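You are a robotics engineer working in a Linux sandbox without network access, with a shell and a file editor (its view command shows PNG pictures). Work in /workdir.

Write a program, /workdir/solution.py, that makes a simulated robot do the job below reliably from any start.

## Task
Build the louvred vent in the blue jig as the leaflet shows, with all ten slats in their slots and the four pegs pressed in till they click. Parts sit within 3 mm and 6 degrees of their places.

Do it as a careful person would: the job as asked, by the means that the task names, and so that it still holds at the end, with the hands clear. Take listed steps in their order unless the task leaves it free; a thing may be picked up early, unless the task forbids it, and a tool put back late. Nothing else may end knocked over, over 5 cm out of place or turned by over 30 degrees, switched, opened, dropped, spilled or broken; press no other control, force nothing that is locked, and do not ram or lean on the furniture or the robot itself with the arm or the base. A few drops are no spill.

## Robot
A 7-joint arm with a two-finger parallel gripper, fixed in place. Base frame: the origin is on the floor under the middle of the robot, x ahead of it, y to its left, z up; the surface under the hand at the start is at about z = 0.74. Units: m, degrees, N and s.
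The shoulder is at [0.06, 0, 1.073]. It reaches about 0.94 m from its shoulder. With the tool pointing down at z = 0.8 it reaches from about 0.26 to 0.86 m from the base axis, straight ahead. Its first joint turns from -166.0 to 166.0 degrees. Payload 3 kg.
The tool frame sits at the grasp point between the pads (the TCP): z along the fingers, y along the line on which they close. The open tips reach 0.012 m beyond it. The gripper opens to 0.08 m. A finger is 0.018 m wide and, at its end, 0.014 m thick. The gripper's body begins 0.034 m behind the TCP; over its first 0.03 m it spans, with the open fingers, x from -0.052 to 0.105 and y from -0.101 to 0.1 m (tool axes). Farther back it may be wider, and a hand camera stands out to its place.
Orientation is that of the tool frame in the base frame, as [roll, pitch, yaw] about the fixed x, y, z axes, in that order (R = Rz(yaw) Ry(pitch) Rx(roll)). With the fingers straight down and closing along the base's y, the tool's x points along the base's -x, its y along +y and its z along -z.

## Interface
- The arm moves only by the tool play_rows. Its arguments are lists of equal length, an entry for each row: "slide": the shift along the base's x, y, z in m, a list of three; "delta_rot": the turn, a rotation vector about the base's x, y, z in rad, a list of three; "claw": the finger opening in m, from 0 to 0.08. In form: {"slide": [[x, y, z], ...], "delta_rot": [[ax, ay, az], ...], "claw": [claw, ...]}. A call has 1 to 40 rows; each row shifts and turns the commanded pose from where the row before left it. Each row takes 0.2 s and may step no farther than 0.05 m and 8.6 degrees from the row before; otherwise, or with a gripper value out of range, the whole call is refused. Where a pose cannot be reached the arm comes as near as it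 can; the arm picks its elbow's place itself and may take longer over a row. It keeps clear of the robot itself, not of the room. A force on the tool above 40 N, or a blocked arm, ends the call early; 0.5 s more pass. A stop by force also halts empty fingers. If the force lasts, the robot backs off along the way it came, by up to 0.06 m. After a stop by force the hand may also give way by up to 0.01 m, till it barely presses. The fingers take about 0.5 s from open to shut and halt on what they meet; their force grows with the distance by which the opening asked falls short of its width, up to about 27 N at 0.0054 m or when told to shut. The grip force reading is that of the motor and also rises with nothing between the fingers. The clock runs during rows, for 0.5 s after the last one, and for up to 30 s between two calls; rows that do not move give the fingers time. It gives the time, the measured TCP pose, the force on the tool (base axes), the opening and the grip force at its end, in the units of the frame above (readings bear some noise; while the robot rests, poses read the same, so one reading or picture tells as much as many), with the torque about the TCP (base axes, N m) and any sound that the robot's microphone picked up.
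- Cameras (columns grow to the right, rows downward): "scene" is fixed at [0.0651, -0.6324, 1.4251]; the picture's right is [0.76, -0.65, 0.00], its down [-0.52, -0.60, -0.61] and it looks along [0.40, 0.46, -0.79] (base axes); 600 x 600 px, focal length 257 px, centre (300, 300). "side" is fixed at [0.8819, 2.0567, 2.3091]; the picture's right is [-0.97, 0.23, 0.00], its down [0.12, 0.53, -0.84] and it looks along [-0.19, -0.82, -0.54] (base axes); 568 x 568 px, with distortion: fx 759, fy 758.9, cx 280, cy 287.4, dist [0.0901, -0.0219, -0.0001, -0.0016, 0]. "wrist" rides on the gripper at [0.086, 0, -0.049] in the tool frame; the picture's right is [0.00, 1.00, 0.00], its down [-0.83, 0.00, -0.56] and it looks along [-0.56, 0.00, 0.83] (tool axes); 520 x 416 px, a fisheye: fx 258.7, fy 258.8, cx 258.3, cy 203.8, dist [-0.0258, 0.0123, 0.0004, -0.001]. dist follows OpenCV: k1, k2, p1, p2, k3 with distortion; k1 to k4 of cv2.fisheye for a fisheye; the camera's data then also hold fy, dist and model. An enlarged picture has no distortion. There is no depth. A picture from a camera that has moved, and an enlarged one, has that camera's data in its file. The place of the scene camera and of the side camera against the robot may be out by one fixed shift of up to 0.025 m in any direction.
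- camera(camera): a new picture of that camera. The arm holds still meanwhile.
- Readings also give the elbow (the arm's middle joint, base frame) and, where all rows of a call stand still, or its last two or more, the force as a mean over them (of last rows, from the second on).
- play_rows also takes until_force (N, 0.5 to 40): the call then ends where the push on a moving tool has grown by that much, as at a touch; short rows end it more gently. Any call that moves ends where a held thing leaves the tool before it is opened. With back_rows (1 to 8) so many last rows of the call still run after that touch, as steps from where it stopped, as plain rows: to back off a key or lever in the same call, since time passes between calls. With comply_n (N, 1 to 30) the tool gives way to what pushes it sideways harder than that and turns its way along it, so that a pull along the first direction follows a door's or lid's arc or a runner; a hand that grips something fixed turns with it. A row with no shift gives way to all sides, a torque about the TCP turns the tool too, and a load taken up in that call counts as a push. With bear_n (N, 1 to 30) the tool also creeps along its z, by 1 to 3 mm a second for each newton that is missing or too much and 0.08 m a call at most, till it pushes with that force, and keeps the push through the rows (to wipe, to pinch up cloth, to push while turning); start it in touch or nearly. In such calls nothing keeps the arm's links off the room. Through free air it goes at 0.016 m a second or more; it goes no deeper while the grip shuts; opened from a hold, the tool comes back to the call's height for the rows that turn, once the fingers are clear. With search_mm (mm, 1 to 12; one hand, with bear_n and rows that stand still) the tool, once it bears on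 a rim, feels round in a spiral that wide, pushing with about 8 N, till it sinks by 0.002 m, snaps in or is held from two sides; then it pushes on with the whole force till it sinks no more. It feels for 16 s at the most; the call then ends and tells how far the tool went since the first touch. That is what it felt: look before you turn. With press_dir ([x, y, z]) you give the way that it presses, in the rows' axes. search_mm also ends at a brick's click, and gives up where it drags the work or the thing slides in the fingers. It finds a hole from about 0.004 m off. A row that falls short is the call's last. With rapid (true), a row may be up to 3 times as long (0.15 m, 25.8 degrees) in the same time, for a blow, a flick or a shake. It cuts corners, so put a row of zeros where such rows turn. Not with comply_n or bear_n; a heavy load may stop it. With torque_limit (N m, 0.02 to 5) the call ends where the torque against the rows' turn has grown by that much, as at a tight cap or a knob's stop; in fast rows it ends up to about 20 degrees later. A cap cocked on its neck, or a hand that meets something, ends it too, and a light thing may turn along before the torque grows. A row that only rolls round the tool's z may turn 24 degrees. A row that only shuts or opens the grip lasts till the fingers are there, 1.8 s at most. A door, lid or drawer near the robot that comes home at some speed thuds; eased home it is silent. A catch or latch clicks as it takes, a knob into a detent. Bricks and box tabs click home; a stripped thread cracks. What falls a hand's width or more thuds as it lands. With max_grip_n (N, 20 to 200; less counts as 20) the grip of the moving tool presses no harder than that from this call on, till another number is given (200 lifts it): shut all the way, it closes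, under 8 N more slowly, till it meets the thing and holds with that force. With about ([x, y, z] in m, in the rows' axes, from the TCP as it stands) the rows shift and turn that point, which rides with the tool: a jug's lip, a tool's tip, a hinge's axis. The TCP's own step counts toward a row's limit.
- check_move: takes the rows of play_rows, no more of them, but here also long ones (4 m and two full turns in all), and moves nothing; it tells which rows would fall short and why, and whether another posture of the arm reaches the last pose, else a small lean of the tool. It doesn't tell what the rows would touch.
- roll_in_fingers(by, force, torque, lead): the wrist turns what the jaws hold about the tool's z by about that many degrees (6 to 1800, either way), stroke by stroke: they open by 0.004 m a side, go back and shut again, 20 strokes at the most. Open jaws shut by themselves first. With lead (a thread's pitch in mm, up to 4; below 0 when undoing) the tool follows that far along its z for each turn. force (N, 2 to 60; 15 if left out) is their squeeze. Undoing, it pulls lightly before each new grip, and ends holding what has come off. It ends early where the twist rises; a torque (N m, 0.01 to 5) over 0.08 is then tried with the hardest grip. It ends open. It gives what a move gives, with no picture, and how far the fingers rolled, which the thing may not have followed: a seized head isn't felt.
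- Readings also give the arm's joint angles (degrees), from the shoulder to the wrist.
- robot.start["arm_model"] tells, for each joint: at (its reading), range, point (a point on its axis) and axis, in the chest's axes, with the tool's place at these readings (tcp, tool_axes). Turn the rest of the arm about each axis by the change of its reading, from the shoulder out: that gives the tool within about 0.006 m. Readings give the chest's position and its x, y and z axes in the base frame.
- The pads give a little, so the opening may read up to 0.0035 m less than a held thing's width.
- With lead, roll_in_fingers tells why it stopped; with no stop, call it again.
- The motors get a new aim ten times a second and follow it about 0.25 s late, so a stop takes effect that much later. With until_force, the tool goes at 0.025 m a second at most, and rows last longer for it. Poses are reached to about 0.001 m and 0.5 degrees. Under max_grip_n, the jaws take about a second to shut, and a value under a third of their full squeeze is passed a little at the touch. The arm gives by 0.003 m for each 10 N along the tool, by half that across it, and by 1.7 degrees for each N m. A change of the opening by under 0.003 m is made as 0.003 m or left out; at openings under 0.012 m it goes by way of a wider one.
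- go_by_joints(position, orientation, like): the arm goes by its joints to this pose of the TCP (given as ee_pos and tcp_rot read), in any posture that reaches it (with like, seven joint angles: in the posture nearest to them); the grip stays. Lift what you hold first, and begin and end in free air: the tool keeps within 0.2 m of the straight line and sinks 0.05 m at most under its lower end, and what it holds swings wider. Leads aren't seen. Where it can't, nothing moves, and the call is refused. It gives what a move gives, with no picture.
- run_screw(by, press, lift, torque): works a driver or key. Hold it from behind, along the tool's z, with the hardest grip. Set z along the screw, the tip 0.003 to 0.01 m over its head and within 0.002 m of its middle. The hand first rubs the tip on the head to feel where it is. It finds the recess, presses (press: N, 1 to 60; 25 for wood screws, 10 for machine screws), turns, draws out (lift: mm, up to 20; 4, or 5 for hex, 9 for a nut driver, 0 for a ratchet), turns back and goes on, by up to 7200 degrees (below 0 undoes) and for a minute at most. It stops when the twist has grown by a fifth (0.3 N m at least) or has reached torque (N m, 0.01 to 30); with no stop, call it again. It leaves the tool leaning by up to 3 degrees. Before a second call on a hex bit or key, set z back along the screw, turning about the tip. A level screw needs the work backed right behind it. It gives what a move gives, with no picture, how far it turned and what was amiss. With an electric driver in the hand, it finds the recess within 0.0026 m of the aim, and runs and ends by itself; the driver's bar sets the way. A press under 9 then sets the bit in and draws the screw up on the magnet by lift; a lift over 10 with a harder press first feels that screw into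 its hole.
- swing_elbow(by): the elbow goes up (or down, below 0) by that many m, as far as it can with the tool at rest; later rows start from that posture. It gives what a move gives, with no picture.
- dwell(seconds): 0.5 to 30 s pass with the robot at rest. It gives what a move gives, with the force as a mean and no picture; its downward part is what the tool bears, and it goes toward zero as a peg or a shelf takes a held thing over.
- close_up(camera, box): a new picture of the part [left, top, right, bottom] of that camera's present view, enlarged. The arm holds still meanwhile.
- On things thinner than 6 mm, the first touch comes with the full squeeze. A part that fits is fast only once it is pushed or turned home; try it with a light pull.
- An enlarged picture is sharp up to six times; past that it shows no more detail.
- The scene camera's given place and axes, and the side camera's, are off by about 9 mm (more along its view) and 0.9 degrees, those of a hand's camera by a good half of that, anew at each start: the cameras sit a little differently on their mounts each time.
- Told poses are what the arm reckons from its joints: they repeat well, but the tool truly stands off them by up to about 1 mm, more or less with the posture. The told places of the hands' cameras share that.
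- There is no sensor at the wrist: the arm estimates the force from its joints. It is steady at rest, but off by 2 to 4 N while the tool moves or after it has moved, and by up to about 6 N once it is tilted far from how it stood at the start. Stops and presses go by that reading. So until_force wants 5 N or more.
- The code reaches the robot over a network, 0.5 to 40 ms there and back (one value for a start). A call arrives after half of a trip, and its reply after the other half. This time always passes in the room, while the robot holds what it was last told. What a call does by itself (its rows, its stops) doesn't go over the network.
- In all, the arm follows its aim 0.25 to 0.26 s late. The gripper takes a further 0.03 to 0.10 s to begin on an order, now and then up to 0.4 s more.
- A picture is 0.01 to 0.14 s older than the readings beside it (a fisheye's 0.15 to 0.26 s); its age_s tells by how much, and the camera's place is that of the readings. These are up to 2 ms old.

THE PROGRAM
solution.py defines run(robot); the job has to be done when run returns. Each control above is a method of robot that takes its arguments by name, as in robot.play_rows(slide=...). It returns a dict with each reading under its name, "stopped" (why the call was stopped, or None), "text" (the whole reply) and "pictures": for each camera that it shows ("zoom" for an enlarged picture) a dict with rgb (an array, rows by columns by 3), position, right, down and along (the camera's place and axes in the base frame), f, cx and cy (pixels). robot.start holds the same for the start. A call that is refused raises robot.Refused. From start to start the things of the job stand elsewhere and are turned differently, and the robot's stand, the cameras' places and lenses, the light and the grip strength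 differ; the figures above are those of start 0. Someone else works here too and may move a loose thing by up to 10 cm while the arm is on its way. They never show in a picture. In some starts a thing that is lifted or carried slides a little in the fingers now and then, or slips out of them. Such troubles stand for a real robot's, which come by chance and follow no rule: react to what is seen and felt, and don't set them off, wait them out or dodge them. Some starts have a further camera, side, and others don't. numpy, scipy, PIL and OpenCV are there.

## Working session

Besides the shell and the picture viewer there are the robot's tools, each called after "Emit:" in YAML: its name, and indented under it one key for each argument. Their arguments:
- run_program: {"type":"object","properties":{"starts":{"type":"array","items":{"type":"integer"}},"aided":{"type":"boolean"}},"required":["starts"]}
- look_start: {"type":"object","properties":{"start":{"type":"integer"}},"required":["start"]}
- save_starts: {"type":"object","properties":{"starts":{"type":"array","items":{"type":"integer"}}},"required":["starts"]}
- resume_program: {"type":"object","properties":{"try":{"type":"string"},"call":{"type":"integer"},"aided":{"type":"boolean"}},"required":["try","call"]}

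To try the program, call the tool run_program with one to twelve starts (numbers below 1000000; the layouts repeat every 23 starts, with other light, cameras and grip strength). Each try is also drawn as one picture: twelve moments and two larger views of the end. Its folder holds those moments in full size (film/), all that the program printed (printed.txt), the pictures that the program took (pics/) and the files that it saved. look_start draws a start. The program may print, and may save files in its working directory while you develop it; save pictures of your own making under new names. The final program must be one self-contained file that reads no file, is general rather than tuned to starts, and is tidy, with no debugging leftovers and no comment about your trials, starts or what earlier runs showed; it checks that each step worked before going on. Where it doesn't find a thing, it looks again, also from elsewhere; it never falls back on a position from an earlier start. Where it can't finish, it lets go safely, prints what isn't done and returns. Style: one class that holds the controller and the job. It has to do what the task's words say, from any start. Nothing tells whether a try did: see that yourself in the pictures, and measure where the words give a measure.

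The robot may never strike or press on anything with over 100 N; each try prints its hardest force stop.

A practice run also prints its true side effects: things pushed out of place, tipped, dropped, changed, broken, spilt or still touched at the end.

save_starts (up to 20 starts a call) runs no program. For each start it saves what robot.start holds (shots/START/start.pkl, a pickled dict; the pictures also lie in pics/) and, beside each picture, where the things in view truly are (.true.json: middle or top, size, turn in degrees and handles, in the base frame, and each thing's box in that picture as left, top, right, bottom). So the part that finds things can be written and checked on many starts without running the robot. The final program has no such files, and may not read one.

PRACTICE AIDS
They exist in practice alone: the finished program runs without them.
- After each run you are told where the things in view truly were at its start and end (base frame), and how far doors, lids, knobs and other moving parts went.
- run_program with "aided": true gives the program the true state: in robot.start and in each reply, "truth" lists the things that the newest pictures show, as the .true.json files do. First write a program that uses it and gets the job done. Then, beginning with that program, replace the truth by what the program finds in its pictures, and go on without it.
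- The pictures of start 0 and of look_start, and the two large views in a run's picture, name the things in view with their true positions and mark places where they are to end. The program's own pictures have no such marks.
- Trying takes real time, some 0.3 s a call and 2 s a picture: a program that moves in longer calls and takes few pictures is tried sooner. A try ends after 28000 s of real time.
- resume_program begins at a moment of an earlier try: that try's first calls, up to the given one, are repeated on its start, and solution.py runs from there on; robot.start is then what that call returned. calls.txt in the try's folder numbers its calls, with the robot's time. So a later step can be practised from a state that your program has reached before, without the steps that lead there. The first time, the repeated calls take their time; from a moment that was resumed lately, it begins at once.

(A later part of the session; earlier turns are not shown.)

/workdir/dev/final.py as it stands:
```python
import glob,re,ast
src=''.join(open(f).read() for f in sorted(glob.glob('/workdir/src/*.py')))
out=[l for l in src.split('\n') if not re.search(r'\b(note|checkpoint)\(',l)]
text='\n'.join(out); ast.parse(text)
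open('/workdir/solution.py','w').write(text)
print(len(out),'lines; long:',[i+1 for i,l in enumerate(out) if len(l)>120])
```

```bash
cd /workdir && cat src/b_shapes.py
```

```text
# ---------------------------------------------------------------- models of the parts

JIG_THICKNESS = 8.8
STILE_Y, RAIL_X, FRAME_TOP, STRIP_TOP = 80.0, 168.0, 40.0, 52.0
SLOT_LEAN = 40.0
SLOT_X = 28.0 * (np.arange(10) - 4.5)  # middles of the slots, half way up a stile
SLAT_HALF = np.array([74.5, 3.0, 18.0])
RACK_PITCH, RACK_FLOOR, RACK_TOP = 32.65, 12.0, 22.0
PEG_PROFILE = ((-44, 2.5), (-38, 4.0), (0, 4.0)), ((0, 8.0), (12, 8.0), (16, 4.2))
FINGER_TIP = 12.0
FLIPS = (0, 180)
DOWN = posed(np.diag([-1.0, 1.0, -1.0]))  # fingers down, camera looking towards +x
PAD = shift(z=-3.4)  # the tool's place from the middle of its pads
SLIDES = [shift(x, 0, z) for x, z in product(np.arange(-8, 8.1, 0.4), np.arange(-2, 10, 0.4))]
PIVOTS = [shift(z=6 + z) @ turn("y", angle) @ shift(z=-6) for z, angle in product(np.arange(-4, 8, 0.5), range(-14, 15))]


def rectangle(x0, x1, y0, y1, z):
    return np.array([[x0, y0, z], [x1, y0, z], [x1, y1, z], [x0, y1, z]], float)


def cuboid(x0, x1, y0, y1, z0, z1):
    return np.vstack([rectangle(x0, x1, y0, y1, z0), rectangle(x0, x1, y0, y1, z1)])


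def ring(x, y, z, radius, corners=16):
    angle = np.arange(corners) * 2 * np.pi / corners
    return np.c_[x + radius * np.cos(angle), y + radius * np.sin(angle), np.full(corners, z)]


def level(corners, z):
    return np.c_[np.array(corners, float), np.full(len(corners), z)]


def chain(corners, closed=True):
    corners = np.array(corners, float)
    return list(zip(corners, np.roll(corners, -1, 0)))[:None if closed else -1]


def cage(bottom, top):
    return chain(bottom) + chain(top) + list(zip(bottom, top))


def beads(start, end, step):
    count = max(1, int(np.linalg.norm(end - start) / step))
    return start + (np.arange(count)[:, None] + 0.5) / count * (end - start)


def make_shape(colour, solids, creases=(), step=2.0):
    """A body made of convex solids. Its outline is told by colour, its creases by shade.

    `rims` holds points on the solids' edges, with the edge's direction and the normals of
    the two faces; `creases` holds points and directions.
    """
    planes, rims = [], []
    for corners in solids:
        hull = ConvexHull(corners)
        planes.append(np.unique(hull.equations.round(6), axis=0))
        for face, others in enumerate(hull.neighbors):
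            for k, other in enumerate(others):
                normals = hull.equations[[face, other], :3]
                if face < other and normals[0] @ normals[1] < 0.9999:
                    a, b = corners[np.delete(hull.simplices[face], k)]
                    rims += [[point, unit(b - a), *normals] for point in beads(a, b, step)]
    lines = [[point, unit(b - a)] for a, b in creases for point in beads(a, b, step)]
    corners = np.vstack(solids)
    low, high = corners.min(0), corners.max(0)
    casing = np.c_[np.vstack([np.eye(3), -np.eye(3)]), np.r_[-high, low]]
    return Item(colour=colour, solids=solids, planes=planes, casing=casing, corners=corners, low=low, high=high,
                rims=np.array(rims), creases=np.array(lines).reshape(-1, 2, 3))


def jig_shape():
    solids = [cuboid(-219.7, 219.7, -117.6, 117.6, -JIG_THICKNESS, 0)]
    creases = chain(solids[0][4:]) + chain(rectangle(-132.2, 132.2, -61.5, 61.5, 5))
    for mirror in ((1, 1, 1), (1, -1, 1), (-1, 1, 1), (-1, -1, 1)):
        for x0, x1, y0, y1 in ((100, 170, 95.6, 115), (198.9, 217.1, 65, 95)):
            foot = cuboid(x0, x1, y0, y1, 0, 9) * mirror
            top = rectangle(x0 + 2.8, x1 - 2.8, y0 + 2.8, y1 - 2.8, 14) * mirror
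            solids.append(np.vstack([foot, top]))
            creases += chain(foot[:4]) + chain(top)
        creases += chain(ring(208.3, 29.9, 0.2, 4) * mirror)
    return make_shape("blue", solids, creases, step=4.0)


def stile_shape(side):
    """The near stile (side 1) has its slots towards +y; the far one is its mirror image."""
    slope = np.tan(np.radians(SLOT_LEAN))
    back = [(-150.55, -15), (150.55, -15), (153.9, 5), (-153.9, 5)]
    solids = [cuboid(-198, 198, -15, 15, 0, 5.7), np.vstack([level(back, 0), level(back, 40)])]
    creases = chain(level(back[:2], 40), False)
    for end in ((1, 1, 1), (-1, 1, 1)):
        horn = [(180.45, 15), (198, 15), (198, -15), (185.45, -15)]
        socket = [(180.45, 15), (155.55, 15), (150.55, -15), (185.45, -15)]
        solids += [np.vstack([level(horn, 0), level(horn, 40)]) * end, cuboid(149, 198, -15, 15, 0, 19.9) * end]
        floor, top = level(socket, 19.9) * end, level(socket, 40) * end
        creases += chain(level(horn, 40) * end) + chain(floor) + list(zip(floor, top)) + [(top[1], top[2])]
        creases += chain(ring(RAIL_X, 0, 19.9, 4.4) * end)
    left = [(-155.55, 5.7), (-155.55, 40)]
    for x in [*SLOT_X, None]:
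        right = [(155.55, 5.7), (155.55, 40)] if x is None else \
            [(x - 4.7 - 14.3 * slope, 5.7), (x - 4.7 + 17 * slope, 37), (x + 10.6, 40)]
        solids.append(np.array([(p, y, z) for p, z in left + right for y in (4.5, 15)]))
        creases += chain([(left[-1][0], 15, 40), (right[-1][0], 15, 40)], False)
        if x is not None:
            creases += chain([(x + 10.6, 15, 40), (x + 10.6, 5, 40), (x + 19, 5, 40)], False)
            left = [(x + 4.7 - 14.3 * slope, 5.7), (x + 4.7 + 17.5 * slope, 37.5), (x + 22.8, 40)]
            for wall in (left, right):
                creases += chain([(p, 15, z) for p, z in wall[:2]], False)
    mirror = np.array([1, side, 1])
    return make_shape("orange", [s * mirror for s in solids], [(a * mirror, b * mirror) for a, b in creases])


def rail_shape():
    body = cuboid(-64.8, 64.8, -18, 18, 2, 39.7)
    solids = [np.vstack([body, rectangle(-63, 63, -16, 16, 0)])]
    creases = chain(body[4:])[::2] + list(zip(body[:4], body[4:]))
    for end in (1, -1):
        tail = [(64.8 * end, 12), (95 * end, 16.95), (95 * end, -16.95), (64.8 * end, -12)]
        solids.append(np.vstack([level(tail, 21), level(tail, 39.7)]))
        creases += chain(level(tail, 39.7), False) + chain(ring(STILE_Y * end, 0, 39.7, 4.35))
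    return make_shape("orange", solids, creases)


def drilled_shape(colour, length, width, height, hole_x):
    body = cuboid(-length / 2, length / 2, -width / 2, width / 2, 0, height)
    holes = chain(ring(hole_x, 0, height, 4.5)) + chain(ring(-hole_x, 0, height, 4.5))
    return make_shape(colour, [body], chain(body[4:]) + holes)


def slat_shape():
    x, y, z = SLAT_HALF
    body, edges = cuboid(-x, x, -y, y, 2 - z, z - 2), cuboid(1 - x, x - 1, -1.5, 1.5, -z, z)
    ends = [(edges[k], edges[k + step]) for k, step in ((0, 3), (1, 1), (4, 3), (5, 1))]
    return make_shape("straw", [np.vstack([body, edges])], ends + list(zip(body, edges)), step=0.7)


def peg_shape():
    """Stands on its point, with the origin under its head."""
    return make_shape("brown", [np.vstack([ring(0, 0, z, r, 24) for z, r in part]) for part in PEG_PROFILE], step=1.0)


def finger_shape(side):
    """One finger, with its pad's face at y = 0."""
    pad = cuboid(-10, 10, -0.5, 15, -11, 13)
    shank = np.vstack([rectangle(-10, 10, 6, 17, -8), rectangle(-12, 12, 15, 28, -27)])
    return make_shape(None, [s * (1, side, 1) for s in (pad, shank, cuboid(-12, 12, 3, 28, -45, -24))], step=6.0)


@cache
def hand_boxes(opening, width=80):
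    """The hand, its camera and the wrist, in the tool's frame, with the fingers' way as they shut to `width`."""
    parts = [((-21, -93, -45), (21, 93, -34)), ((-21, -101, -100), (21, 101, -41)), ((-32, -70, -100), (32, 70, -62)),
             ((-52, -16, -84), (0, 16, -42)), ((66, -16, -85), (106, 16, -40)), ((0, -9, -100), (106, 9, -62)),
             ((-60, -85, -150), (60, 85, -100)), ((-50, -50, -265), (50, 50, -150))]
    for side in (1, -1):
        parts += [((-x, side * min(opening, width) / 2, top), (x, side * (opening / 2 + thickness), tip))
                  for x, thickness, top, tip in ((9, 14, -6, 12), (10, 20, -14, -6), (11, 27, -34, -14))]
    return [box(np.eye(4), *part) for part in parts]


def bounds(kind, pose):
    return box(pose, SHAPES[kind].low, SHAPES[kind].high)


SHAPES = {"jig": jig_shape(), "near stile": stile_shape(1), "far stile": stile_shape(-1), "rail": rail_shape(),
          "strip": drilled_shape("orange", 396, 30, 12, RAIL_X), "block": drilled_shape("tan", 84, 40, 36, 22),
          "rack": make_shape(None, [cuboid(-56, 56, -86, 86, 0, RACK_TOP)]), "slat": slat_shape(), "peg": peg_shape(),
          "leaflet": make_shape("white", [cuboid(-225, 225, -4, 150, 0, 345)])}
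FINGERS = {side: finger_shape(side) for side in (1, -1)}
PALM = make_shape(None, [cuboid(-22, 22, -101, 101, -100, -33)], step=50.0)
STOCK = {"near stile": 1, "far stile": 1, "strip": 2, "rail": 2, "slat": 10, "block": 2, "peg": 4}


@cache
def resting(kind, quarter=0):
    """How the part lies on the bench, rolled by so many quarter turns about its length."""
    if kind == "peg":
        return shift(14, 0, 7.95) @ turn("y", 84)
    corners = carry(turn("x", 90 * quarter), SHAPES[kind].corners)
    low, high = corners.min(0), corners.max(0)
    floor = RACK_FLOOR if kind == "slat" and not quarter else 0
    return shift(0, -(low[1] + high[1]) / 2, floor - low[2]) @ turn("x", 90 * quarter)


def quarter_of(kind, pose):
    return 0 if kind == "peg" else round(bearing(pose[2, 2:0:-1]) / 90) % 4


def rolled(kind, angle):
    """A roll about the part's length, through its middle."""
    middle = (SHAPES[kind].low + SHAPES[kind].high) / 2
    return about(middle, turn("x", angle))


def new_thing(kind, pose, fallen=False, inspected=False):
    return Item(kind=kind, pose=pose, built=False, fallen=fallen, inspected=inspected)


def level_peg(pose):
    """The same peg, rolled about its axis as it is at rest."""
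    across = unit(np.cross([0, 0, 1], pose[:3, 2]))
    return posed(np.c_[np.cross(across, pose[:3, 2]), across, pose[:3, 2]], pose[:3, 3])


# ---------------------------------------------------------------- grasps


def make_grasp(pose, width, opening, cost, lifts=True):
    """`pose` is the tool's in the part's frame; `shut` is the grasp that it becomes if the part swings."""
    return Item(pose=pose, width=width, opening=round(opening), cost=cost, lifts=lifts, shut=None,
                boxes=np.array(hand_boxes(round(opening), round(width)) + hand_boxes(0)[:1]))


def bar_grasp(kind, quarter, x, overlap, spare, flip, pitch, roll=0):
    """Across a long part, `x` from its middle, with the tips `overlap` past its top edge."""
    _, half, top = carry(resting(kind, quarter), SHAPES[kind].corners).max(0)
    side, lean = np.sign(roll), np.radians(abs(roll))
    width = (2 * half + overlap * np.sin(lean)) / np.cos(lean)
    pose = inverse(resting(kind, quarter)) @ shift(x, 0, top) @ turn("z", flip) @ DOWN @ shift(0, -side * half) \
        @ turn("x", roll) @ shift(0, side * width / 2, overlap - FINGER_TIP) @ turn("y", pitch)
    cost = abs(x) / 3 + abs(pitch) / 4 + abs(roll) - 3 * min(overlap, 14) - overlap / 8 - spare / 4
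    return make_grasp(pose, width, width + spare, cost, lifts=abs(x) < 70)


def peg_grasp(along, depth, spare, heading, pitch, skew=0, aside=0, tilt=6):
    """From above a lying peg, `along` its axis, with the tips `depth` below that.

    A grasp across the shaft may begin skewed: the shaft then swings into line with the pads.
    """
    width = 60 if heading % 180 else 16 if along > 0 else 8
    lean, slant = np.radians(np.abs([pitch, skew]))
    pose = shift(0, aside, along) @ turn("y", tilt - 90) @ shift(z=8.6 * np.cos(lean) + 9 * np.sin(lean) - depth) \
        @ turn("z", heading + skew) @ DOWN @ turn("y", pitch) @ PAD
    cost = 4 * abs(width - 16) ** 0.5 + abs(along - 7) / 3 + abs(aside) - depth + abs(pitch) / 4 + abs(skew) + 40 / spare
    grasp = make_grasp(pose, width, width / np.cos(slant) + 18 * np.tan(slant) + spare, cost)
    if skew:
        grasp.shut = peg_grasp(along, depth, spare, heading, pitch)
        grasp.boxes[-1] = box(inverse(grasp.shut.pose), (-3, -12, -46), (-2, 12, 20))
    return grasp


def peg_grasps(makeshift):
    if not makeshift:  # half of the quarter turn that sets it upright is made before the fingers shut
        return [make_grasp(shift(-4.5, 0, 7) @ DOWN @ turn("y", -lean) @ PAD, 16, 16 + spare,
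                           abs(lean - 50) / 2 - spare / 4) for lean, spare in product((44, 50, 56), (14, 7))]
    pitches = (0, -15, 15, 30, 45)
    by_head = product((7, 12), (6.5, 4, 2.5), (14, 8, 5), FLIPS, pitches)
    by_shaft = product((-12, -20, -28), (4, 2.5), (12, 6), FLIPS, pitches, (0, 25, -25, 50, -50))
    by_ends = product([-14], (5.5, 4.5), (12, 6), (90, -90), pitches, [0], (0, 5, -5), (6, -2))
    return [peg_grasp(*way) for way in (*by_head, *by_shaft, *by_ends)]


def bar_grasps(kind, quarter, *choices):
    """The grasps made of the choices, less those in which the hand meets the part."""
    ways = [bar_grasp(kind, quarter, *way) for way in product(*choices)]
    hands = carry_boxes([way.pose for way in ways], [hand_boxes(way.opening) for way in ways])
    return [way for way, gap in zip(ways, gaps(hands, [bounds(kind, np.eye(4))]).min(1)) if gap > 1.5]


def end_grasps(quarter):
    """Grasps at the ends of a flat or upright slat, with which it can be stood on end or laid down."""
    _, half, top = carry(resting("slat", quarter), SHAPES["slat"].corners).max(0)
    tips, ways = 1.3 if quarter else top - 18, []
    for roll, flip, lean, spare in product(FLIPS, FLIPS, (0, 15, 30, 45), (14, 7)):
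        height = tips + 8.6 * np.cos(np.radians(lean)) + 9 * np.sin(np.radians(lean))
        pose = inverse(resting("slat", quarter)) @ turn("z", flip) @ shift(55, 0, height) @ DOWN @ turn("y", lean) @ PAD
        ways.append(make_grasp(turn("x", roll) @ pose, 2 * half, 2 * half + spare, -lean / 10 - spare / 4))
    return ways


def pressers(kind, quarter):
    """Ways to drag a flat part along under the tips of the shut fingers."""
    rest = resting(kind, quarter)
    top = inverse(rest) @ shift(z=carry(rest, SHAPES[kind].corners)[:, 2].max() + FINGER_TIP)
    return [make_grasp(top @ turn("z", angle) @ DOWN, 0, 0, 60, lifts=False) for angle in range(0, 360, 90)]


@cache
def grasps(kind, makeshift=False, quarter=0):
    """The ways to take a part: for building it in, or makeshift ones for moving it on the bench."""
    if kind == "peg":
        return peg_grasps(makeshift)
    if kind == "slat" and makeshift:
        overlaps = (9, 5) if quarter else (12, 7)
        ways = bar_grasps(kind, quarter, (0, 30, -30, 60, -60), overlaps, (11, 6), FLIPS, (0, 20), (0, 15, -15, 28, -28))
        return ways + (pressers(kind, quarter) if quarter else [])
    if kind == "slat":
        return bar_grasps(kind, 0, [0], [12], [11], FLIPS, (0, 15, 30))
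    overlaps = (9, 6.5, 2.6) if kind == "strip" else (22, 14)
    if not makeshift:
        return bar_grasps(kind, 0, (0, 20, -20, 40, -40), overlaps, (16, 6), FLIPS, (0, 12, 24, 32))
    places = (0, 40, -40) if kind == "rail" else (0, 40, -40, 90, -90, 135, -135)
    overlap, spare, rolls = (2.5, 4, (7, -7)) if kind == "strip" else (6, 10, (12, -12, 21, -21, 29, -29))
    return (bar_grasps(kind, quarter, places, overlaps, (16, 6), FLIPS, (0, 24))
            + bar_grasps(kind, quarter, places, [overlap], [spare], FLIPS, (0, 16, 32), rolls)
            + (pressers(kind, 0) if (kind, quarter) == ("strip", 0) else []))
```

```bash
cd /workdir && cat src/e_look.py
```

```text
    # ------------------------------------------------------------ looking

    def picture(self, points):
        """An enlarged wrist picture that takes in the points."""
        local = carry(inverse(self.tool @ self.mount), points)
        angle = np.arctan2(np.hypot(local[:, 0], local[:, 1]), local[:, 2])
        angle = angle * np.polyval([*self.lens["dist"][::-1], 1], angle.clip(0, 1.3) ** 2)
        at = self.lens["f"] * angle[:, None] * unit(local[:, :2]) + (self.lens["cx"], self.lens["cy"])
        size = np.array(self.lens["rgb"].shape[1::-1])
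        low = np.clip(at.min(0), 0, size - 40)
        box = np.r_[low, np.clip(at.max(0), low + 40, size)].round().astype(int).tolist()
        shot = self.robot.close_up(camera="wrist", box=box)["pictures"]["zoom"]
        return self.make_view(shot)

    def make_view(self, shot):
        axes = Rotation.from_matrix(np.array([shot["right"], shot["down"], shot["along"]]).T).as_matrix()
        tool = posed(axes @ CAMERA_MOUNT[:3, :3].T, self.tool[:3, 3])
        view = Item(tool=tool, pose=tool @ self.mount, focal=shot["f"],
                    centre=np.array([shot["cx"], shot["cy"]]) - 0.5,
                    image=cv2.GaussianBlur(np.asarray(shot["rgb"], np.float32), (0, 0), 0.7),
                    fingers=[(shape, tool @ shift(0, side * self.width / 2)) for side, shape in FINGERS.items()])
        view.fingers.append((PALM, tool))
        view.hue = hues(cv2.GaussianBlur(view.image, (0, 0), 0.8))
        view.masks = colour_masks(view.hue - (guess_bench_hue(view.hue) if self.bench_hue is None else self.bench_hue))
        return view

    def look_from(self, target, distance, headings, pitches=(20,), dip=20, roll=0):
        """Takes the camera to where it sees the target `dip` degrees off the fingers' direction.

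        Earlier headings and pitches are preferred.
        """
        choices = [shift(*target) @ turn("z", heading) @ DOWN @ turn("x", roll) @ turn("y", pitch - dip)
                   @ shift(0, 0, -distance) @ turn("y", dip) @ shift(*-self.mount[:3, 3])
                   for pitch in pitches for heading in headings]
        _, room, gap = self.assess(choices)
        order = np.argsort(-np.minimum(np.minimum(room, gap - 10), 12), kind="stable")
        return any(self.travel(choices[k]) for k in order[:3] if room[k] >= 0 and gap[k] > 8)

    # ------------------------------------------------------------ the jig and the camera's mount

    def blue_patch(self, view):
        """Pose, length and width of the largest blue patch within reach on the bench."""
        frame, half = shift(350, 0, self.bench + JIG_THICKNESS), np.array([600, 900])
        blue, valid = plan_view(view, view.masks["blue"], frame, half, 3.0)
        mask = cv2.morphologyEx(((blue > 0.7) & valid).astype(np.uint8), cv2.MORPH_OPEN, np.ones((9, 9)))
        patches = [points for points in blobs(mask, half, 3.0, 8000) if oblong(points)[1] < 560]
        patches = [points for points in patches if 300 < np.linalg.norm(points.mean(0) + frame[:2, 3]) < 800]
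        if not patches:
            return None
        pose, length, width = oblong(max(patches, key=len))
        pose = frame @ pose
        return pose @ turn("z", 180 * (pose[:2, 1] @ pose[:2, 3] < 0)), length, width

    def jig_in(self, view):
        """The jig's pose by this picture alone, or None."""
        patch = self.blue_patch(view)
        if patch is None or abs(patch[1] - 440) > 70 or abs(patch[2] - 236) > 50:
            return None
        pose, share = fit_pose([view], SHAPES["jig"], patch[0], (20, 20, 20, 1, 1, 3), (20, 10, 5, 2.5, 1.5))
        return pose if share > 0.45 else None

    def find_jig(self):
        def below():
            return self.picture(carry(shift(*(self.tool @ self.mount)[:2, 3], self.bench), ring(0, 0, 0, 420)))

        for angle in (None, 0, -35, 35, -70, 70):
            if angle is not None:
                self.look_from(carry(turn("z", angle), (480, 0, self.bench)), 430, [angle])
            for _ in range(2):
                patch = self.blue_patch(below())
                if patch is None:
                    break
                self.look_from(patch[0][:3, 3], 380, bearing(patch[0][:3, 3]) + np.array([0, 30, -30]))
                view = self.picture(carry(patch[0], ring(0, 0, 0, 260)))
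                self.jig = self.jig_in(view)
                if self.jig is not None:
                    hue, valid = plan_view(view, view.hue, self.jig, (190, 90), 4.0)
                    self.bench_hue = np.median(hue[valid], 0) - JIG_HUE
                    return
        raise RuntimeError("the jig was not found")

    def calibrate(self):
        """Finds how the camera sits on the hand, and the jig's exact pose, from views all round."""
        shape, matches = SHAPES["jig"], []
        headings = bearing(self.jig[:3, 1]) + np.array([0, 20, -20, 40, -40])
        for heading, pitch in ((0, 30), (-70, 5), (70, 5)):
            self.look_from(self.jig[:3, 3], 350, headings + heading, (pitch, 20), dip=25)
            view = self.picture(carry(self.jig, shape.corners * 1.05))
            pose = self.jig_in(view)
            if pose is not None:
                matches.append(match_edges(view, shape, pose, False, 1.0))
        if len(matches) > 1:
            self.solve_mount(matches)
        for x, y, heading, pitch, dip, roll in ((1, -1, 90, 0, 15, 0), (1, 1, 150, 0, 20, 0), (-1, 1, 90, 0, 25, -20),
                                                (-1, -1, 30, 35, 35, 0), (-1, 1, 0, 0, 20, 25), (-1, -1, -90, 5, 15, 0),
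                                                (1, 1, -90, 30, 25, 0), (1, -1, 0, 20, 15, -25), (1, 1, 0, -5, 25, 0)):
            corner = self.jig @ shift(175 * x, 72 * y)
            self.look_from(corner[:3, 3], 230, headings + heading, (pitch, 20), dip, roll)
            view = self.picture(carry(corner, ring(0, 0, 0, 70)))
            pose, share = fit_pose([view], shape, self.jig, (8, 8, 8, 1, 1, 1), (10, 5, 2.5, 1.2, 0.6))
            if share > 0.45:
                matches.append(match_edges(view, shape, pose, False, 0.6))
        if len(matches) < 7:
            raise RuntimeError("the jig was not seen well enough to calibrate the camera")
        self.solve_mount(matches)

    def solve_mount(self, matches):
        """Each picture may be a little off the place that the arm tells for it."""
        mount, jig = self.mount, shift(*self.jig[:3, 3]) @ turn("z", bearing(self.jig[:3, 0]))

        def errors(x):
            self.mount, self.jig = mount @ twist(x[:6]), jig @ twist(x[6:12])
            for match, play in zip(matches, x[12:].reshape(-1, 3)):
                match.view.pose = shift(*play) @ match.view.tool @ self.mount
            priors = np.repeat(np.r_[300 * x[9:11], x[12:]], 20)
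            return np.concatenate([misses(match, self.jig) * match.weight for match in matches] + [priors])

        scale = np.r_[np.repeat([1, 3e-3, 1, 3e-3], 3), np.ones(3 * len(matches))]
        rough = least_squares(errors, 0 * scale, x_scale=scale, max_nfev=10)
        errors(least_squares(errors, rough.x, x_scale=scale, loss="cauchy", f_scale=0.4, max_nfev=10).x)
        self.bench = self.jig[2, 3] - JIG_THICKNESS

    # ------------------------------------------------------------ finding the things

    def survey_views(self, aside=0):
        """Pictures of the whole bench from straight above."""
        views = []
        for k, y in enumerate((-60, 190)):
            for x in (480, 240, 0, -240, -480)[::(-1) ** k]:
                target = carry(self.jig, (x + aside, y + aside / 2, 0))
                out = target[:2] - SHOULDER
                self.look_from(target, 400, bearing(out) + np.array([0, 30, -30]), (15, 5, 30, -5, -15, -25), 20)
                views.append(self.picture(carry(self.jig, ring(x, y, 0, 240))))
        return views

    def find_leaflet(self, views):
        """The leaflet stands behind the jig and leans back from its foot."""
        frame, half = self.jig @ shift(0, 260, -JIG_THICKNESS), np.array([640, 130])
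        patches = blobs(colour_plan(views, "white", frame, (0,), half, 2.0) > 0.5, half, 2.0, 5000)
        if patches:
            corners = cv2.approxPolyDP(cv2.convexHull(max(patches, key=len)), 5, True)[:, 0]
            sides = np.roll(corners, -1, 0) - corners
            foot = sides[:, 0].argmax()
            pose = shift(*corners[foot] + sides[foot] / 2) @ turn("z", bearing(sides[foot])) @ turn("x", -25)
            self.things = [thing for thing in self.things if thing.kind != "leaflet"]
            self.things.append(new_thing("leaflet", frame @ pose))

    def likely_poses(self, views, kind, count, quarter=0, height=0):
        """Where the colours suggest a thing of the kind, lying so high over the bench, and how strongly."""
        shape, rest = SHAPES[kind], resting(kind, quarter)
        frame = self.jig @ shift(*BENCH_MIDDLE, height - JIG_THICKNESS)
        top = carry(rest, shape.corners)[:, 2].max()
        levels = (6,) if kind == "peg" else (max(2, top - 18) if kind in ("rail", "slat") else 2, top - 2)
        covers = [(other, pose) for other, pose in self.covers()
                  if other.colour == shape.colour or carry(pose, other.corners)[:, 2].max() > frame[2, 3] + 8]
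        step = 4.0 if shape.high[0] > 90 else 2.0
        plan = colour_plan(views, shape.colour, frame, levels, BENCH_HALF, step, covers)
        return [(frame @ place @ rest, likeness)
                for place, likeness in likely_places(plan, shape, rest, BENCH_HALF, step, count)]

    def find_upright(self, views, kind, count):
        """Up to `count` things of the kind that lie properly on the bench."""
        shape, covers, found = SHAPES[kind], self.covers(), []
        for guess, likeness in self.likely_poses(views, kind, count + 3):
            near = nearest_views(views, shape, guess)
            pose, share = fit_resting(near, shape, guess, 8, covers)
            if kind == "peg" and gaps(bounds(kind, pose)[None], self.obstacles()[1:]) < -3:
                pose, share = fit_pose(near, shape, pose, (4, 4, 4, 15, 15, 0), (8, 4, 2, 1), covers)
                pose = level_peg(pose)
            if min(likeness, share) > 0.35 and likeness * share > 0.25:
                found.append((likeness * share, pose))
        found.sort(key=lambda fit: -fit[0])
        note("found", kind, np.array([fit[0] for fit in found]))
        return [new_thing(kind, pose) for _, pose in found[:count]]

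    def take_stock(self, views):
        for kind, count in STOCK.items():
            self.things += self.find_upright(views, kind, count)
            if kind == "slat":
                self.add_racks()
        self.find_missing(views)

    def settled(self, kind, pose):
        """The thing at a pose that was fitted freely; set exactly level if it lies on the bench."""
        if kind == "peg":
            pose = level_peg(pose)
        elif kind in ("strip", "slat") and quarter_of(kind, pose) > 1:
            pose = pose @ rolled(kind, 180)
        quarter = quarter_of(kind, pose)
        flat = pose @ inverse(resting(kind, quarter))
        middle = bounds(kind, pose)[:, 3]
        level_pose = shift(z=self.bench) @ turn("z", bearing(flat[:3, 0])) @ resting(kind, quarter)
        level_pose[:2, 3] += middle[:2] - bounds(kind, level_pose)[:2, 3]
        if np.abs(carry(pose - level_pose, SHAPES[kind].corners)).max() < 3.5:
            return new_thing(kind, level_pose, fallen=quarter > 0, inspected=True)
        return new_thing(kind, pose, fallen=True, inspected=True)

    def inspect(self, kind, guess):
        """Looks from three sides at what may be a thing of the kind, whichever way up; None if it is none."""
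        shape, middle, views = SHAPES[kind], bounds(kind, guess)[:, 3], []
        reach = np.linalg.norm(shape.high - shape.low) / 2 + 35
        for heading in (110, 0, -110):
            headings = bearing(middle[:2] - SHOULDER) + heading * np.array([1, 0.5, 0])
            self.look_from(middle, 120 + reach, headings, (0, 20, 40, -20), 25)
            views.append(self.anchored(self.picture(middle + ring(0, 0, 0, reach))))
        rolls = {"peg": [0], "block": [0], "strip": (0, 90), "slat": range(0, 180, 30)}.get(kind, range(0, 360, 90))
        fits = [fit_resting(views, shape, guess, 8, self.covers())[::-1]]
        for roll, flip in product(rolls, FLIPS if kind == "peg" or "stile" in kind else [0]):
            pose = about(middle, turn("z", flip)) @ guess @ rolled(kind, roll)
            for slack, reaches in (((15, 15, 15, 0, 8, 8), (16, 8, 4, 2, 1)), ((8, 8, 8, 15, 8, 8), (8, 4, 2, 1))):
                pose, share = fit_pose(views, shape, pose, slack, reaches, self.covers(), posed(pose[:3, :3], middle))
                fits.append((share, pose))
        sunk = -gaps(np.array([bounds(kind, pose) for _, pose in fits]), self.obstacles()[:2]).clip(max=0)
        share, pose = fits[np.argmax([share for share, _ in fits] - 0.02 * sunk)]
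        note("inspect", kind, views[0].n, np.array([fit[0] for fit in fits]), pp(inverse(self.jig) @ pose), quarter_of(kind, pose))
        twins = [bounds(kind, thing.pose) for thing in self.things
                 if thing.kind == kind and abs(thing.pose[:3, 0] @ pose[:3, 0]) > 0.97]
        known = gaps(bounds(kind, pose)[None], twins) < -0.7 * min(shape.high - shape.low)
        return self.settled(kind, pose) if share > 0.55 and not known else None

    def search(self, views, kind):
        """Looks for a thing that may have fallen any way up, and onto others."""
        guesses = [(thing.pose, 0.6) for thing in self.lost if thing.kind == kind]
        for height, quarter in product(range(0, 61, 12), [0] if kind in ("peg", "block") else (0, 1)):
            guesses += self.likely_poses(views, kind, 2, quarter, height)
        tried = []
        for pose, _ in sorted(guesses, key=lambda guess: -guess[1]):
            middle = bounds(kind, pose)[:, 3]
            if len(tried) < 4 and all(np.linalg.norm(middle - other) > 20 for other in tried):
                tried.append(middle)
                if thing := self.inspect(kind, pose):
                    return thing
        return None

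    def find_missing(self, views):
        for kind, count in STOCK.items():
            while sum(thing.kind == kind for thing in self.things) < count and (thing := self.search(views, kind)):
                self.things.append(thing)
                self.lost = [other for other in self.lost if other.kind != kind]
        self.add_racks()

    def look_again(self, aside):
        """Finds the loose things that are no longer where they were."""
        views = self.survey_views(aside)
        for thing in [thing for kind in STOCK for thing in self.loose(kind)]:
            shape = SHAPES[thing.kind]
            pose, share = fit_resting(nearest_views(views, shape, thing.pose), shape, thing.pose, 4, self.covers(thing))
            if share < 0.6: note("still there?", thing.kind, share, apart(pose, thing.pose)[0])
            if share < 0.45 or np.abs(carry(pose - thing.pose, shape.corners)).max() > 5:
                self.forget(thing)
        self.find_missing(views)
        if self.lost:
            raise InterruptedError(f"the {self.lost[0].kind} was not found again")

    def forget(self, thing):
        self.things = [other for other in self.things if other is not thing]

    def lose(self, thing, why):
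        """Gives up what was known of the thing, but for where it would be had it fallen straight down."""
        self.forget(thing)
        poses = np.array([shift(z=-depth) @ thing.pose for depth in range(0, 600, 3)])
        gap = gaps(carry_boxes(poses, [bounds(thing.kind, np.eye(4))]), self.obstacles())
        self.lost.append(new_thing(thing.kind, poses[np.argmax(gap < 1)]))
        raise InterruptedError(f"the {thing.kind} {why}")

    def tell_stiles_apart(self):
        """Only a close look shows on which side the slots are, and which way they lean."""
        stiles = self.loose("near stile") + self.loose("far stile")
        kinds, readings = [stile.kind for stile in stiles], []
        for stile in stiles:
            views, covers = [], self.covers(stile)
            for x in (-70, 70):
                part = stile.pose @ shift(x, 0, FRAME_TOP)
                self.look_at(part[:3, 3], 200)
                views.append(self.picture(carry(part, cuboid(-130, 130, -35, 35, -40, 0))))
            fits = {kind: [fit_resting(views, SHAPES[kind], stile.pose @ turn("z", angle), 4, covers)[0]
                           for angle in (0, 180)] for kind in kinds}
            readings.append({kind: max(((slot_score(views, SHAPES[kind], pose, covers), pose) for pose in poses),
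                                       key=lambda fit: fit[0]) for kind, poses in fits.items()})
            note("stile", stile.kind, [(kind, np.array([slot_score(views, SHAPES[kind], pose, covers) for pose in poses])) for kind, poses in fits.items()])
        kinds = max(kinds, kinds[::-1], key=lambda order: sum(seen[kind][0] for seen, kind in zip(readings, order)))
        for stile, seen, kind in zip(stiles, readings, kinds):
            stile.kind, stile.pose = kind, seen[kind][1]

    def add_racks(self):
        """A rack stands under every row of five slats."""
        slats = [slat for slat in self.loose("slat") if not slat.fallen]
        for slat in slats:
            row = [other for other in slats if apart(slat.pose, other.pose)[0] < 2.3 * RACK_PITCH]
            if len(row) == 5:
                self.things = [thing for thing in self.things
                               if thing.kind != "rack" or apart(thing.pose, slat.pose)[0] > 150]
                self.things.append(new_thing("rack", slat.pose @ inverse(resting("slat"))))

    def loose(self, kind):
        return [thing for thing in self.things if thing.kind == kind and not thing.built]

    def covers(self, thing=None):
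        return bodies(other for other in self.things if other is not thing and other.kind != "rack")

    def see(self, thing, margin=12):
        shape = SHAPES[thing.kind]
        corners = cuboid(*np.c_[shape.low - margin, shape.high + margin].ravel())
        return self.picture(carry(thing.pose, np.vstack([corners * (share, 1, 1) for share in (1, 0.5, 0)])))

    def look_at(self, point, distance):
        headings = heading_of(self.aim), *(bearing(point[:2] - SHOULDER) + np.array([0, 45, -45, 180]))
        self.look_from(point, distance, headings, (25, 10, 40, -10, -25), 25)

    def anchored(self, view):
        """Takes the arm's error out of a view, if it shows enough of the jig."""
        pose, share = fit_pose([view], SHAPES["jig"], self.jig, (1, 1, 1, 0.2, 0.2, 0.2), (4, 2, 1), self.covers(),
                               pivot=shift(*view.pose[:3, 3]))
        if share > 0.65:
            view.pose = self.jig @ inverse(pose) @ view.pose
        return view

    def see_from_above(self, thing, margin=25):
        self.look_at(bounds(thing.kind, thing.pose)[:, 3], 150 + 0.8 * SHAPES[thing.kind].high[0])
        return self.anchored(self.see(thing, margin))
```

```bash
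cd /workdir && cat dev/h_c.py dev/build.sh dev/off.py dev/ed.py dev/n.sh; cat dev/h_log.py; ls dev
```

```text
# deliberate drops, to practise the recovery
RESUME=None
LIMIT=3
CHANCE={'slat':0.15,'strip':0.7,'peg':0.5,'rail':0.7,'near stile':0.7,'far stile':0.7}
SEED=1
def run(robot):
    b = begin(robot,RESUME)
    rng=np.random.default_rng(SEED+int(abs(robot.start['ee_pos'][1])*1e4))
    left=[None]; inner=b.robot; fetch=b.fetch; lift=b.lift; armed=[0]; fails=[0]
    class R:
        start=inner.start; Refused=inner.Refused
        def __getattr__(s,n): return getattr(inner,n)
        def play_rows(s,**k):
            n=len(k['claw'])
            if not b.held: left[0]=None
            if left[0] is not None:
                if left[0]<n:
                    k['claw']=k['claw'][:left[0]]+[b.held.width/1000+.008]*(n-left[0]); note('DROP',b.held.kind,left[0],n); left[0]=None
                    inner.play_rows(**k)
                    return inner.play_rows(slide=[[0,0,0]]*8,delta_rot=[[0,0,0]]*8,claw=[k['claw'][-1]]*4+[0]*4)
                left[0]-=n
            return inner.play_rows(**k)
    b.robot=R()
    def fetch2(kind,t):
        armed[0]=fails[0]==0 and rng.random()<CHANCE[kind]; return fetch(kind,t)
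    def lift2():
        if armed[0]: left[0]=int(rng.integers(4,30)); armed[0]=0
        lift()
    b.fetch=fetch2; b.lift=lift2
    _ck=checkpoint
    def ck(b,tag):
        _ck(b,tag); fails[0]=fails[0]+1 if tag=='setback' else 0
        if fails[0]>=LIMIT: raise RuntimeError('dev limit')
    globals()['checkpoint']=ck
    try: b.build()
    finally: dump(b)
#!/bin/bash
cd /workdir; cat src/*.py > solution.py
for h in "$@"; do cat dev/h_$h.py >> solution.py; done
python3 -c "import solution"
import sys,glob,pickle,time,os,json
sys.path.insert(0,'/workdir/dev')
from mont import mont
exec(''.join(open(f).read() for f in sorted(glob.glob('/workdir/src/*.py'))))
np.set_printoptions(precision=2, suppress=True, linewidth=200)
class Run:
    def __init__(s,name):
        s.dir='/workdir/runs/'+name
        d=pickle.load(open(s.dir+'/log.pkl','rb')); s.d=d; s.log=d['log']; s.files=sorted(glob.glob(s.dir+'/pics/*_zoom.png'),key=lambda f:int(os.path.basename(f).split('_')[0]))
        st=dict(d['start']); st['pictures']=pickle.load(open('/workdir/shots/0/start.pkl','rb'))['pictures']
        s.b=VentBuilder(Item(start=st)); s.b.__dict__.update({k:v for k,v in d['state'].items() if v is not None})
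    def rgb(s,i): return cv2.imread(s.files[i])[...,::-1].copy()
    def view(s,i):
        s.b.reading=s.log[i]['reading']
        return s.b.make_view({**s.log[i]['shot'],'rgb':s.rgb(i)})
def draw(view,items,gain=1.3,k=2):
    im=cv2.resize(np.clip(view.image*gain,0,255).astype(np.uint8),None,fx=k,fy=k,interpolation=cv2.INTER_CUBIC)
    for shape,pose in items:
        shape=SHAPES.get(shape,shape) if isinstance(shape,str) else shape
        for outline,col in ((False,(0,255,255)),(True,(0,255,0))):
            if not outline and not len(shape.creases): continue
            for u in model_edges(view,shape,pose,outline)[1]:
                cv2.circle(im,tuple(int(v) for v in np.round(((u+.5)*k-.5)*16)),9*k,col,-1,cv2.LINE_AA,4)
    return im
def pp(T): return np.r_[T[:3,3],np.degrees(rotvec(T))]
def note(*a): print(*a)
def show(run,idx,cols=4,size=420,out='/tmp/a.png',over=True):
    r=run if isinstance(run,Run) else Run(run); ims=[]
    for i in idx:
        v=r.view(i); L=r.log[i]
        items=[(t.kind,t.pose) for t in L['things'] if t.kind not in('rack','leaflet')] if over else []
        im=draw(v,items,k=1); cv2.putText(im,str(i),(5,25),0,.8,(255,255,255),2); ims.append(im)
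    if out: mont(ims,out,cols,size)
    return ims
def load(run,call):
    d=pickle.load(open(f'/workdir/runs/{run}/ck_{call}.pkl','rb'))
    b=VentBuilder(Item(start={**d['start'],'pictures':{'wrist':d['lens']}})); b.__dict__.update(d); return b
def sub(f,a,b,n=1):
    import glob
    f=glob.glob('/workdir/src/'+f+'_*.py')[0] if len(f)==1 else f
    s=open(f).read(); assert a in s,(f,a); open(f,'w').write(s.replace(a,b) if n==0 else s.replace(a,b,n))
def redef(f,name,text):
    "replace a function or method"
    import glob,re
    f=glob.glob('/workdir/src/'+f+'_*.py')[0]; s=open(f).read()
    m=re.search(r'^( *)def '+name+r'\(',s,re.M); assert m,name
    e=re.compile(r'\n+(?=^ {0,%d}\S)|\n*\Z'%len(m.group(1)),re.M).search(s,m.end())
    open(f,'w').write(s[:m.start()]+text.strip('\n')+s[e.start():] if text.strip() else s[:m.start()]+s[e.end():])
#!/bin/bash
# n.sh run from to
sed -e 's# / stops so far[^/]*##; s#stops so far[^/]*/ ##' /workdir/runs/$1/notes.txt | grep -v -e posture -e measure -e 'stops so far' -e 'stopped in row [0-9]*: force$' | awk -v a=${2:-0} -v b=${3:-99999} '{n=substr($1,2)+0; if(n>=a&&n<=b)print}' | cut -c1-170


# ---- development harness
import pickle, time, os
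np.set_printoptions(precision=2, suppress=True, linewidth=200)
LOG = []
def pp(T): return np.r_[T[:3,3],np.degrees(rotvec(T))]
NOTES=open('notes.txt','w')
def note(*a):
    print(f'[{CALLS[0]}]',*[round(float(x),2) if isinstance(x,(float,np.floating)) else ('('+' '.join(f'{v:.2f}'.rstrip('0').rstrip('.') for v in np.ravel(x))+')' if isinstance(x,np.ndarray) else x) for x in a],file=NOTES,flush=True)
CALLS=[0]
class Counted:
    def __init__(s,r): s._r=r; s.start=r.start; s.Refused=r.Refused
    def __getattr__(s,n):
        f=getattr(s._r,n)
        def g(**k):
            CALLS[0]+=1
            r=f(**k)
            if r.get('truth'): TRUTH[0]=r['truth'] if isinstance(r['truth'],list) else r['truth']['things']
            extra=[l for l in r['text'].split('\n') if l.split(':')[0] not in ('t','ee_pos','tcp_rot','force','torque','gripper_width','grip_force','joint angles','elbow','chest position','chest axes','mean force','stops so far') and not l.startswith('joints allow')]
            if extra and n not in ('close_up','camera'): note('      >',' / '.join(extra).replace('the force on the tool changed by as much as was asked; the commanded pose now lies on the row\'s line, as far along as the tool got','force')[:200])
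            return r
        return g
def lite(t): return Item(**{k:v for k,v in t.__dict__.items() if k!='snapshot'})
TRUTH=[None]
_cg=VentBuilder.check_grip
def _check(self,moves):
    t=self.held; c=bounds(t.kind,self.tool@t.grip)[:,3]; r=_cg(self,moves)
    if TRUTH[0] and t.kind!='peg' and moves is SLIDES:
        x=min(TRUTH[0],key=lambda x:np.linalg.norm(1000*np.array(x['centre'])-c)); d=self.tool[:3,:3].T@(1000*np.array(x['centre'])-c)
        note('  TRUE-BIG' if np.linalg.norm(d)>2.5 else '  true',t.kind,d,x['tilt'],np.diff(x['foot_top_z'])*1000)
    return r
VentBuilder.check_grip=_check
_mv = VentBuilder.make_view
def _make_view(self, shot):
    v = _mv(self, shot)
    v.n = len(LOG)
    LOG.append(pickle.loads(pickle.dumps(dict(shot={k: x for k, x in shot.items() if k != 'rgb'}, reading={k: x for k, x in self.reading.items() if k not in ('pictures', 'text', 'truth')},
                    things=[lite(t) for t in self.things], held=self.held and lite(self.held), call=CALLS[0]))))
    return v
VentBuilder.make_view = _make_view
def state(b):
    d={k: v for k, v in b.__dict__.items() if k not in ('robot','reading','start') and not callable(v)}
    for t in b.things:
        if t is not b.held: t.__dict__.pop('snapshot',None)
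    d['start']={k: v for k, v in b.start.items() if k != 'pictures'}
    return d
def dump(b):
    pickle.dump(dict(log=LOG, state=state(b), start=state(b)['start']), open('log.pkl', 'wb'))
def checkpoint(b,tag):
    b.follow([],rest=1)
    note('CHECKPOINT',tag,CALLS[0],'t',b.reading['t'])
    pickle.dump(state(b),open(f'ck_{CALLS[0]}.pkl','wb'))
def begin(robot,resume=None):
    robot=Counted(robot)
    if not resume: return VentBuilder(robot)
    d=pickle.load(open('/workdir/runs/%s/ck_%d.pkl'%resume,'rb'))
    b=VentBuilder(Item(start={**d['start'],'pictures':{'wrist':d['lens']}})); b.__dict__.update(d); b.robot=robot; b.reading=robot.start; [t.__dict__.setdefault(k,False) for t in b.things for k in ('fallen','inspected')]; CALLS[0]=resume[1]
    return b
ba.py
base.py
build.sh
ed.py
final.py
h0.npy
h_c.py
h_hand.py
h_log.py
h_s.py
h_survey.py
h_t.py
h_x.py
meas.py
mont.py
n.sh
off.py
plansim.py
worlds.pkl
worlds.py
```

```bash
cd /workdir && python3 dev/final.py | tail -30; python3 -c "import solution"; grep -n -e CHECKPOINT -e DROP -e SETB runs/030_start6/notes.txt | tail -24 | cut -c1-140
```

```text
1767 lines; long: [122, 342, 393, 1279, 1460, 1667, 1741]
214:[638] CHECKPOINT slat 7 638 t 1140.2
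226:[666] CHECKPOINT slat 8 666 t 1186.0
238:[691] CHECKPOINT slat 9 691 t 1228.7
254:[720] CHECKPOINT slat 10 720 t 1274.2
261:[741] DROP strip 1 5
262:[743] SETBACK the strip slipped out of the fingers
263:[744] CHECKPOINT setback 744 t 1310.2
279:[809] CHECKPOINT near cover strip 809 t 1433.8
286:[829] DROP strip 1 5
287:[831] SETBACK the strip slipped out of the fingers
288:[832] CHECKPOINT setback 832 t 1468.4
304:[896] CHECKPOINT far cover strip 896 t 1586.9
308:[909] DROP peg 0 5
309:[911] SETBACK the peg slipped out of the fingers
310:[912] CHECKPOINT setback 912 t 1608.0
323:[981] CHECKPOINT peg 1 981 t 1741.3
334:[1025] CHECKPOINT peg 2 1025 t 1822.6
347:[1064] CHECKPOINT peg 3 1064 t 1894.8
368:[1141] SETBACK the peg did not click
369:[1142] CHECKPOINT setback 1142 t 1999.5
382:[1194] SETBACK the peg does not lie where it was put
383:[1195] CHECKPOINT setback 1195 t 2095.3
429:[1330] SETBACK the peg did not go into its place
430:[1331] CHECKPOINT setback 1331 t 2270.1
```

Emit:
run_program:
  starts: [36,33]

```text
start 36: the program ran to its end; ended at 2125 s after 1373 calls; force stops 0; side effects: none; picture: runs/031_start36/film.png
truly, at the start (base frame, m): near louvre stile middle [0.508, 0.044, 0.76], turned 180.0 degrees; dovetailed rail middle [0.543, 0.179, 0.76], turned -7.0 degrees; cover strip middle [0.329, -0.216, 0.746], turned -86.0 degrees; louvre slat middle [0.341, 0.251, 0.77], turned 0.0 degrees; louvre slat middle [0.373, 0.242, 0.77], turned 0.0 degrees; louvre slat middle [0.405, 0.233, 0.77], turned 0.0 degrees; louvre slat middle [0.436, 0.224, 0.77], turned 0.0 degrees; louvre slat middle [0.468, 0.214, 0.77], turned 0.0 degrees; far louvre stile middle [0.701, -0.46, 0.76], turned 2.0 degrees; dovetailed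 rail middle [0.552, -0.654, 0.76], turned 3.0 degrees; cover strip middle [0.673, -0.199, 0.746], turned -92.0 degrees; louvre slat middle [0.349, -0.629, 0.77], turned 0.0 degrees; louvre slat middle [0.379, -0.642, 0.77], turned 0.0 degrees; louvre slat middle [0.41, -0.654, 0.77], turned 0.0 degrees; louvre slat middle [0.44, -0.667, 0.77], turned 0.0 degrees; louvre slat middle [0.471, -0.679, 0.77], turned 0.0 degrees
truly, at the end (base frame, m): near louvre stile middle [0.415, -0.211, 0.769], turned -90.0 degrees; dovetailed rail middle [0.495, -0.043, 0.769], turned -90.0 degrees; cover strip middle [0.415, -0.211, 0.795], turned -90.0 degrees; louvre slat middle [0.495, -0.336, 0.769], turned 90.0 degrees; louvre slat middle [0.494, -0.168, 0.769], turned 90.0 degrees; louvre slat middle [0.494, -0.14, 0.769], turned 90.0 degrees; louvre slat middle [0.494, -0.112, 0.769], turned 90.0 degrees; louvre slat middle [0.494, -0.084, 0.769], turned 90.0 degrees; far louvre stile middle [0.575, -0.211, 0.769], turned -90.0 degrees; dovetailed rail middle [0.496, -0.379, 0.769], turned -90.0 degrees; cover strip middle [0.575, -0.211, 0.795], turned 90.0 degrees; louvre slat middle [0.494, -0.196, 0.769], turned 90.0 degrees; louvre slat middle [0.495, -0.224, 0.769], turned 90.0 degrees; louvre slat middle [0.495, -0.252, 0.769], turned 90.0 degrees; louvre slat middle [0.495, -0.28, 0.769], turned 90.0 degrees; louvre slat middle [0.495, -0.308, 0.769], turned 90.0 degrees
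Setback: the far stile did not go into its place.
Setback: the far stile did not go into its place.
Setback: the far stile did not go into its place.
Setback: the far stile did not go into its place.
The vent is built.

start 33: the program ran to its end; ended at 1305 s after 752 calls; force stops 0; side effects: none; picture: runs/031_start33/film.png
truly, at the start (base frame, m): near louvre stile middle [0.553, 0.18, 0.76], turned -179.0 degrees; dovetailed rail middle [0.551, 0.363, 0.76], turned 0.0 degrees; cover strip middle [0.358, -0.06, 0.746], turned -89.0 degrees; louvre slat middle [0.323, 0.318, 0.77], turned 178.0 degrees; louvre slat middle [0.356, 0.32, 0.77], turned 178.0 degrees; louvre slat middle [0.389, 0.322, 0.77], turned 180.0 degrees; louvre slat middle [0.422, 0.323, 0.77], turned 177.0 degrees; louvre slat middle [0.455, 0.325, 0.77], turned 178.0 degrees; far louvre stile middle [0.503, -0.31, 0.76], turned 4.0 degrees; dovetailed rail middle [0.729, -0.566, 0.76], turned 160.0 degrees; cover strip middle [0.65, -0.057, 0.746], turned -85.0 degrees; louvre slat middle [0.331, -0.441, 0.77], turned -180.0 degrees; louvre slat middle [0.364, -0.441, 0.77], turned -180.0 degrees; louvre slat middle [0.397, -0.44, 0.77], turned -180.0 degrees; louvre slat middle [0.43, -0.44, 0.77], turned -180.0 degrees; louvre slat middle [0.463, -0.439, 0.77], turned -180.0 degrees
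truly, at the end (base frame, m): near louvre stile middle [0.415, -0.059, 0.769], turned -90.0 degrees; dovetailed rail middle [0.495, 0.109, 0.769], turned -90.0 degrees; cover strip middle [0.575, -0.059, 0.795], turned -90.0 degrees; louvre slat middle [0.495, -0.185, 0.769], turned 90.0 degrees; louvre slat middle [0.495, -0.017, 0.769], turned 90.0 degrees; louvre slat middle [0.495, 0.011, 0.769], turned 90.0 degrees; louvre slat middle [0.495, 0.039, 0.769], turned 90.0 degrees; louvre slat middle [0.496, 0.067, 0.769], turned 90.0 degrees; far louvre stile middle [0.575, -0.059, 0.769], turned -90.0 degrees; dovetailed rail middle [0.495, -0.227, 0.769], turned 90.0 degrees; cover strip middle [0.416, -0.059, 0.795], turned 90.0 degrees; louvre slat middle [0.496, -0.157, 0.769], turned 90.0 degrees; louvre slat middle [0.495, -0.129, 0.769], turned 90.0 degrees; louvre slat middle [0.495, -0.101, 0.769], turned 90.0 degrees; louvre slat middle [0.496, -0.073, 0.769], turned 90.0 degrees; louvre slat middle [0.495, -0.045, 0.769], turned 90.0 degrees
The vent is built.
```

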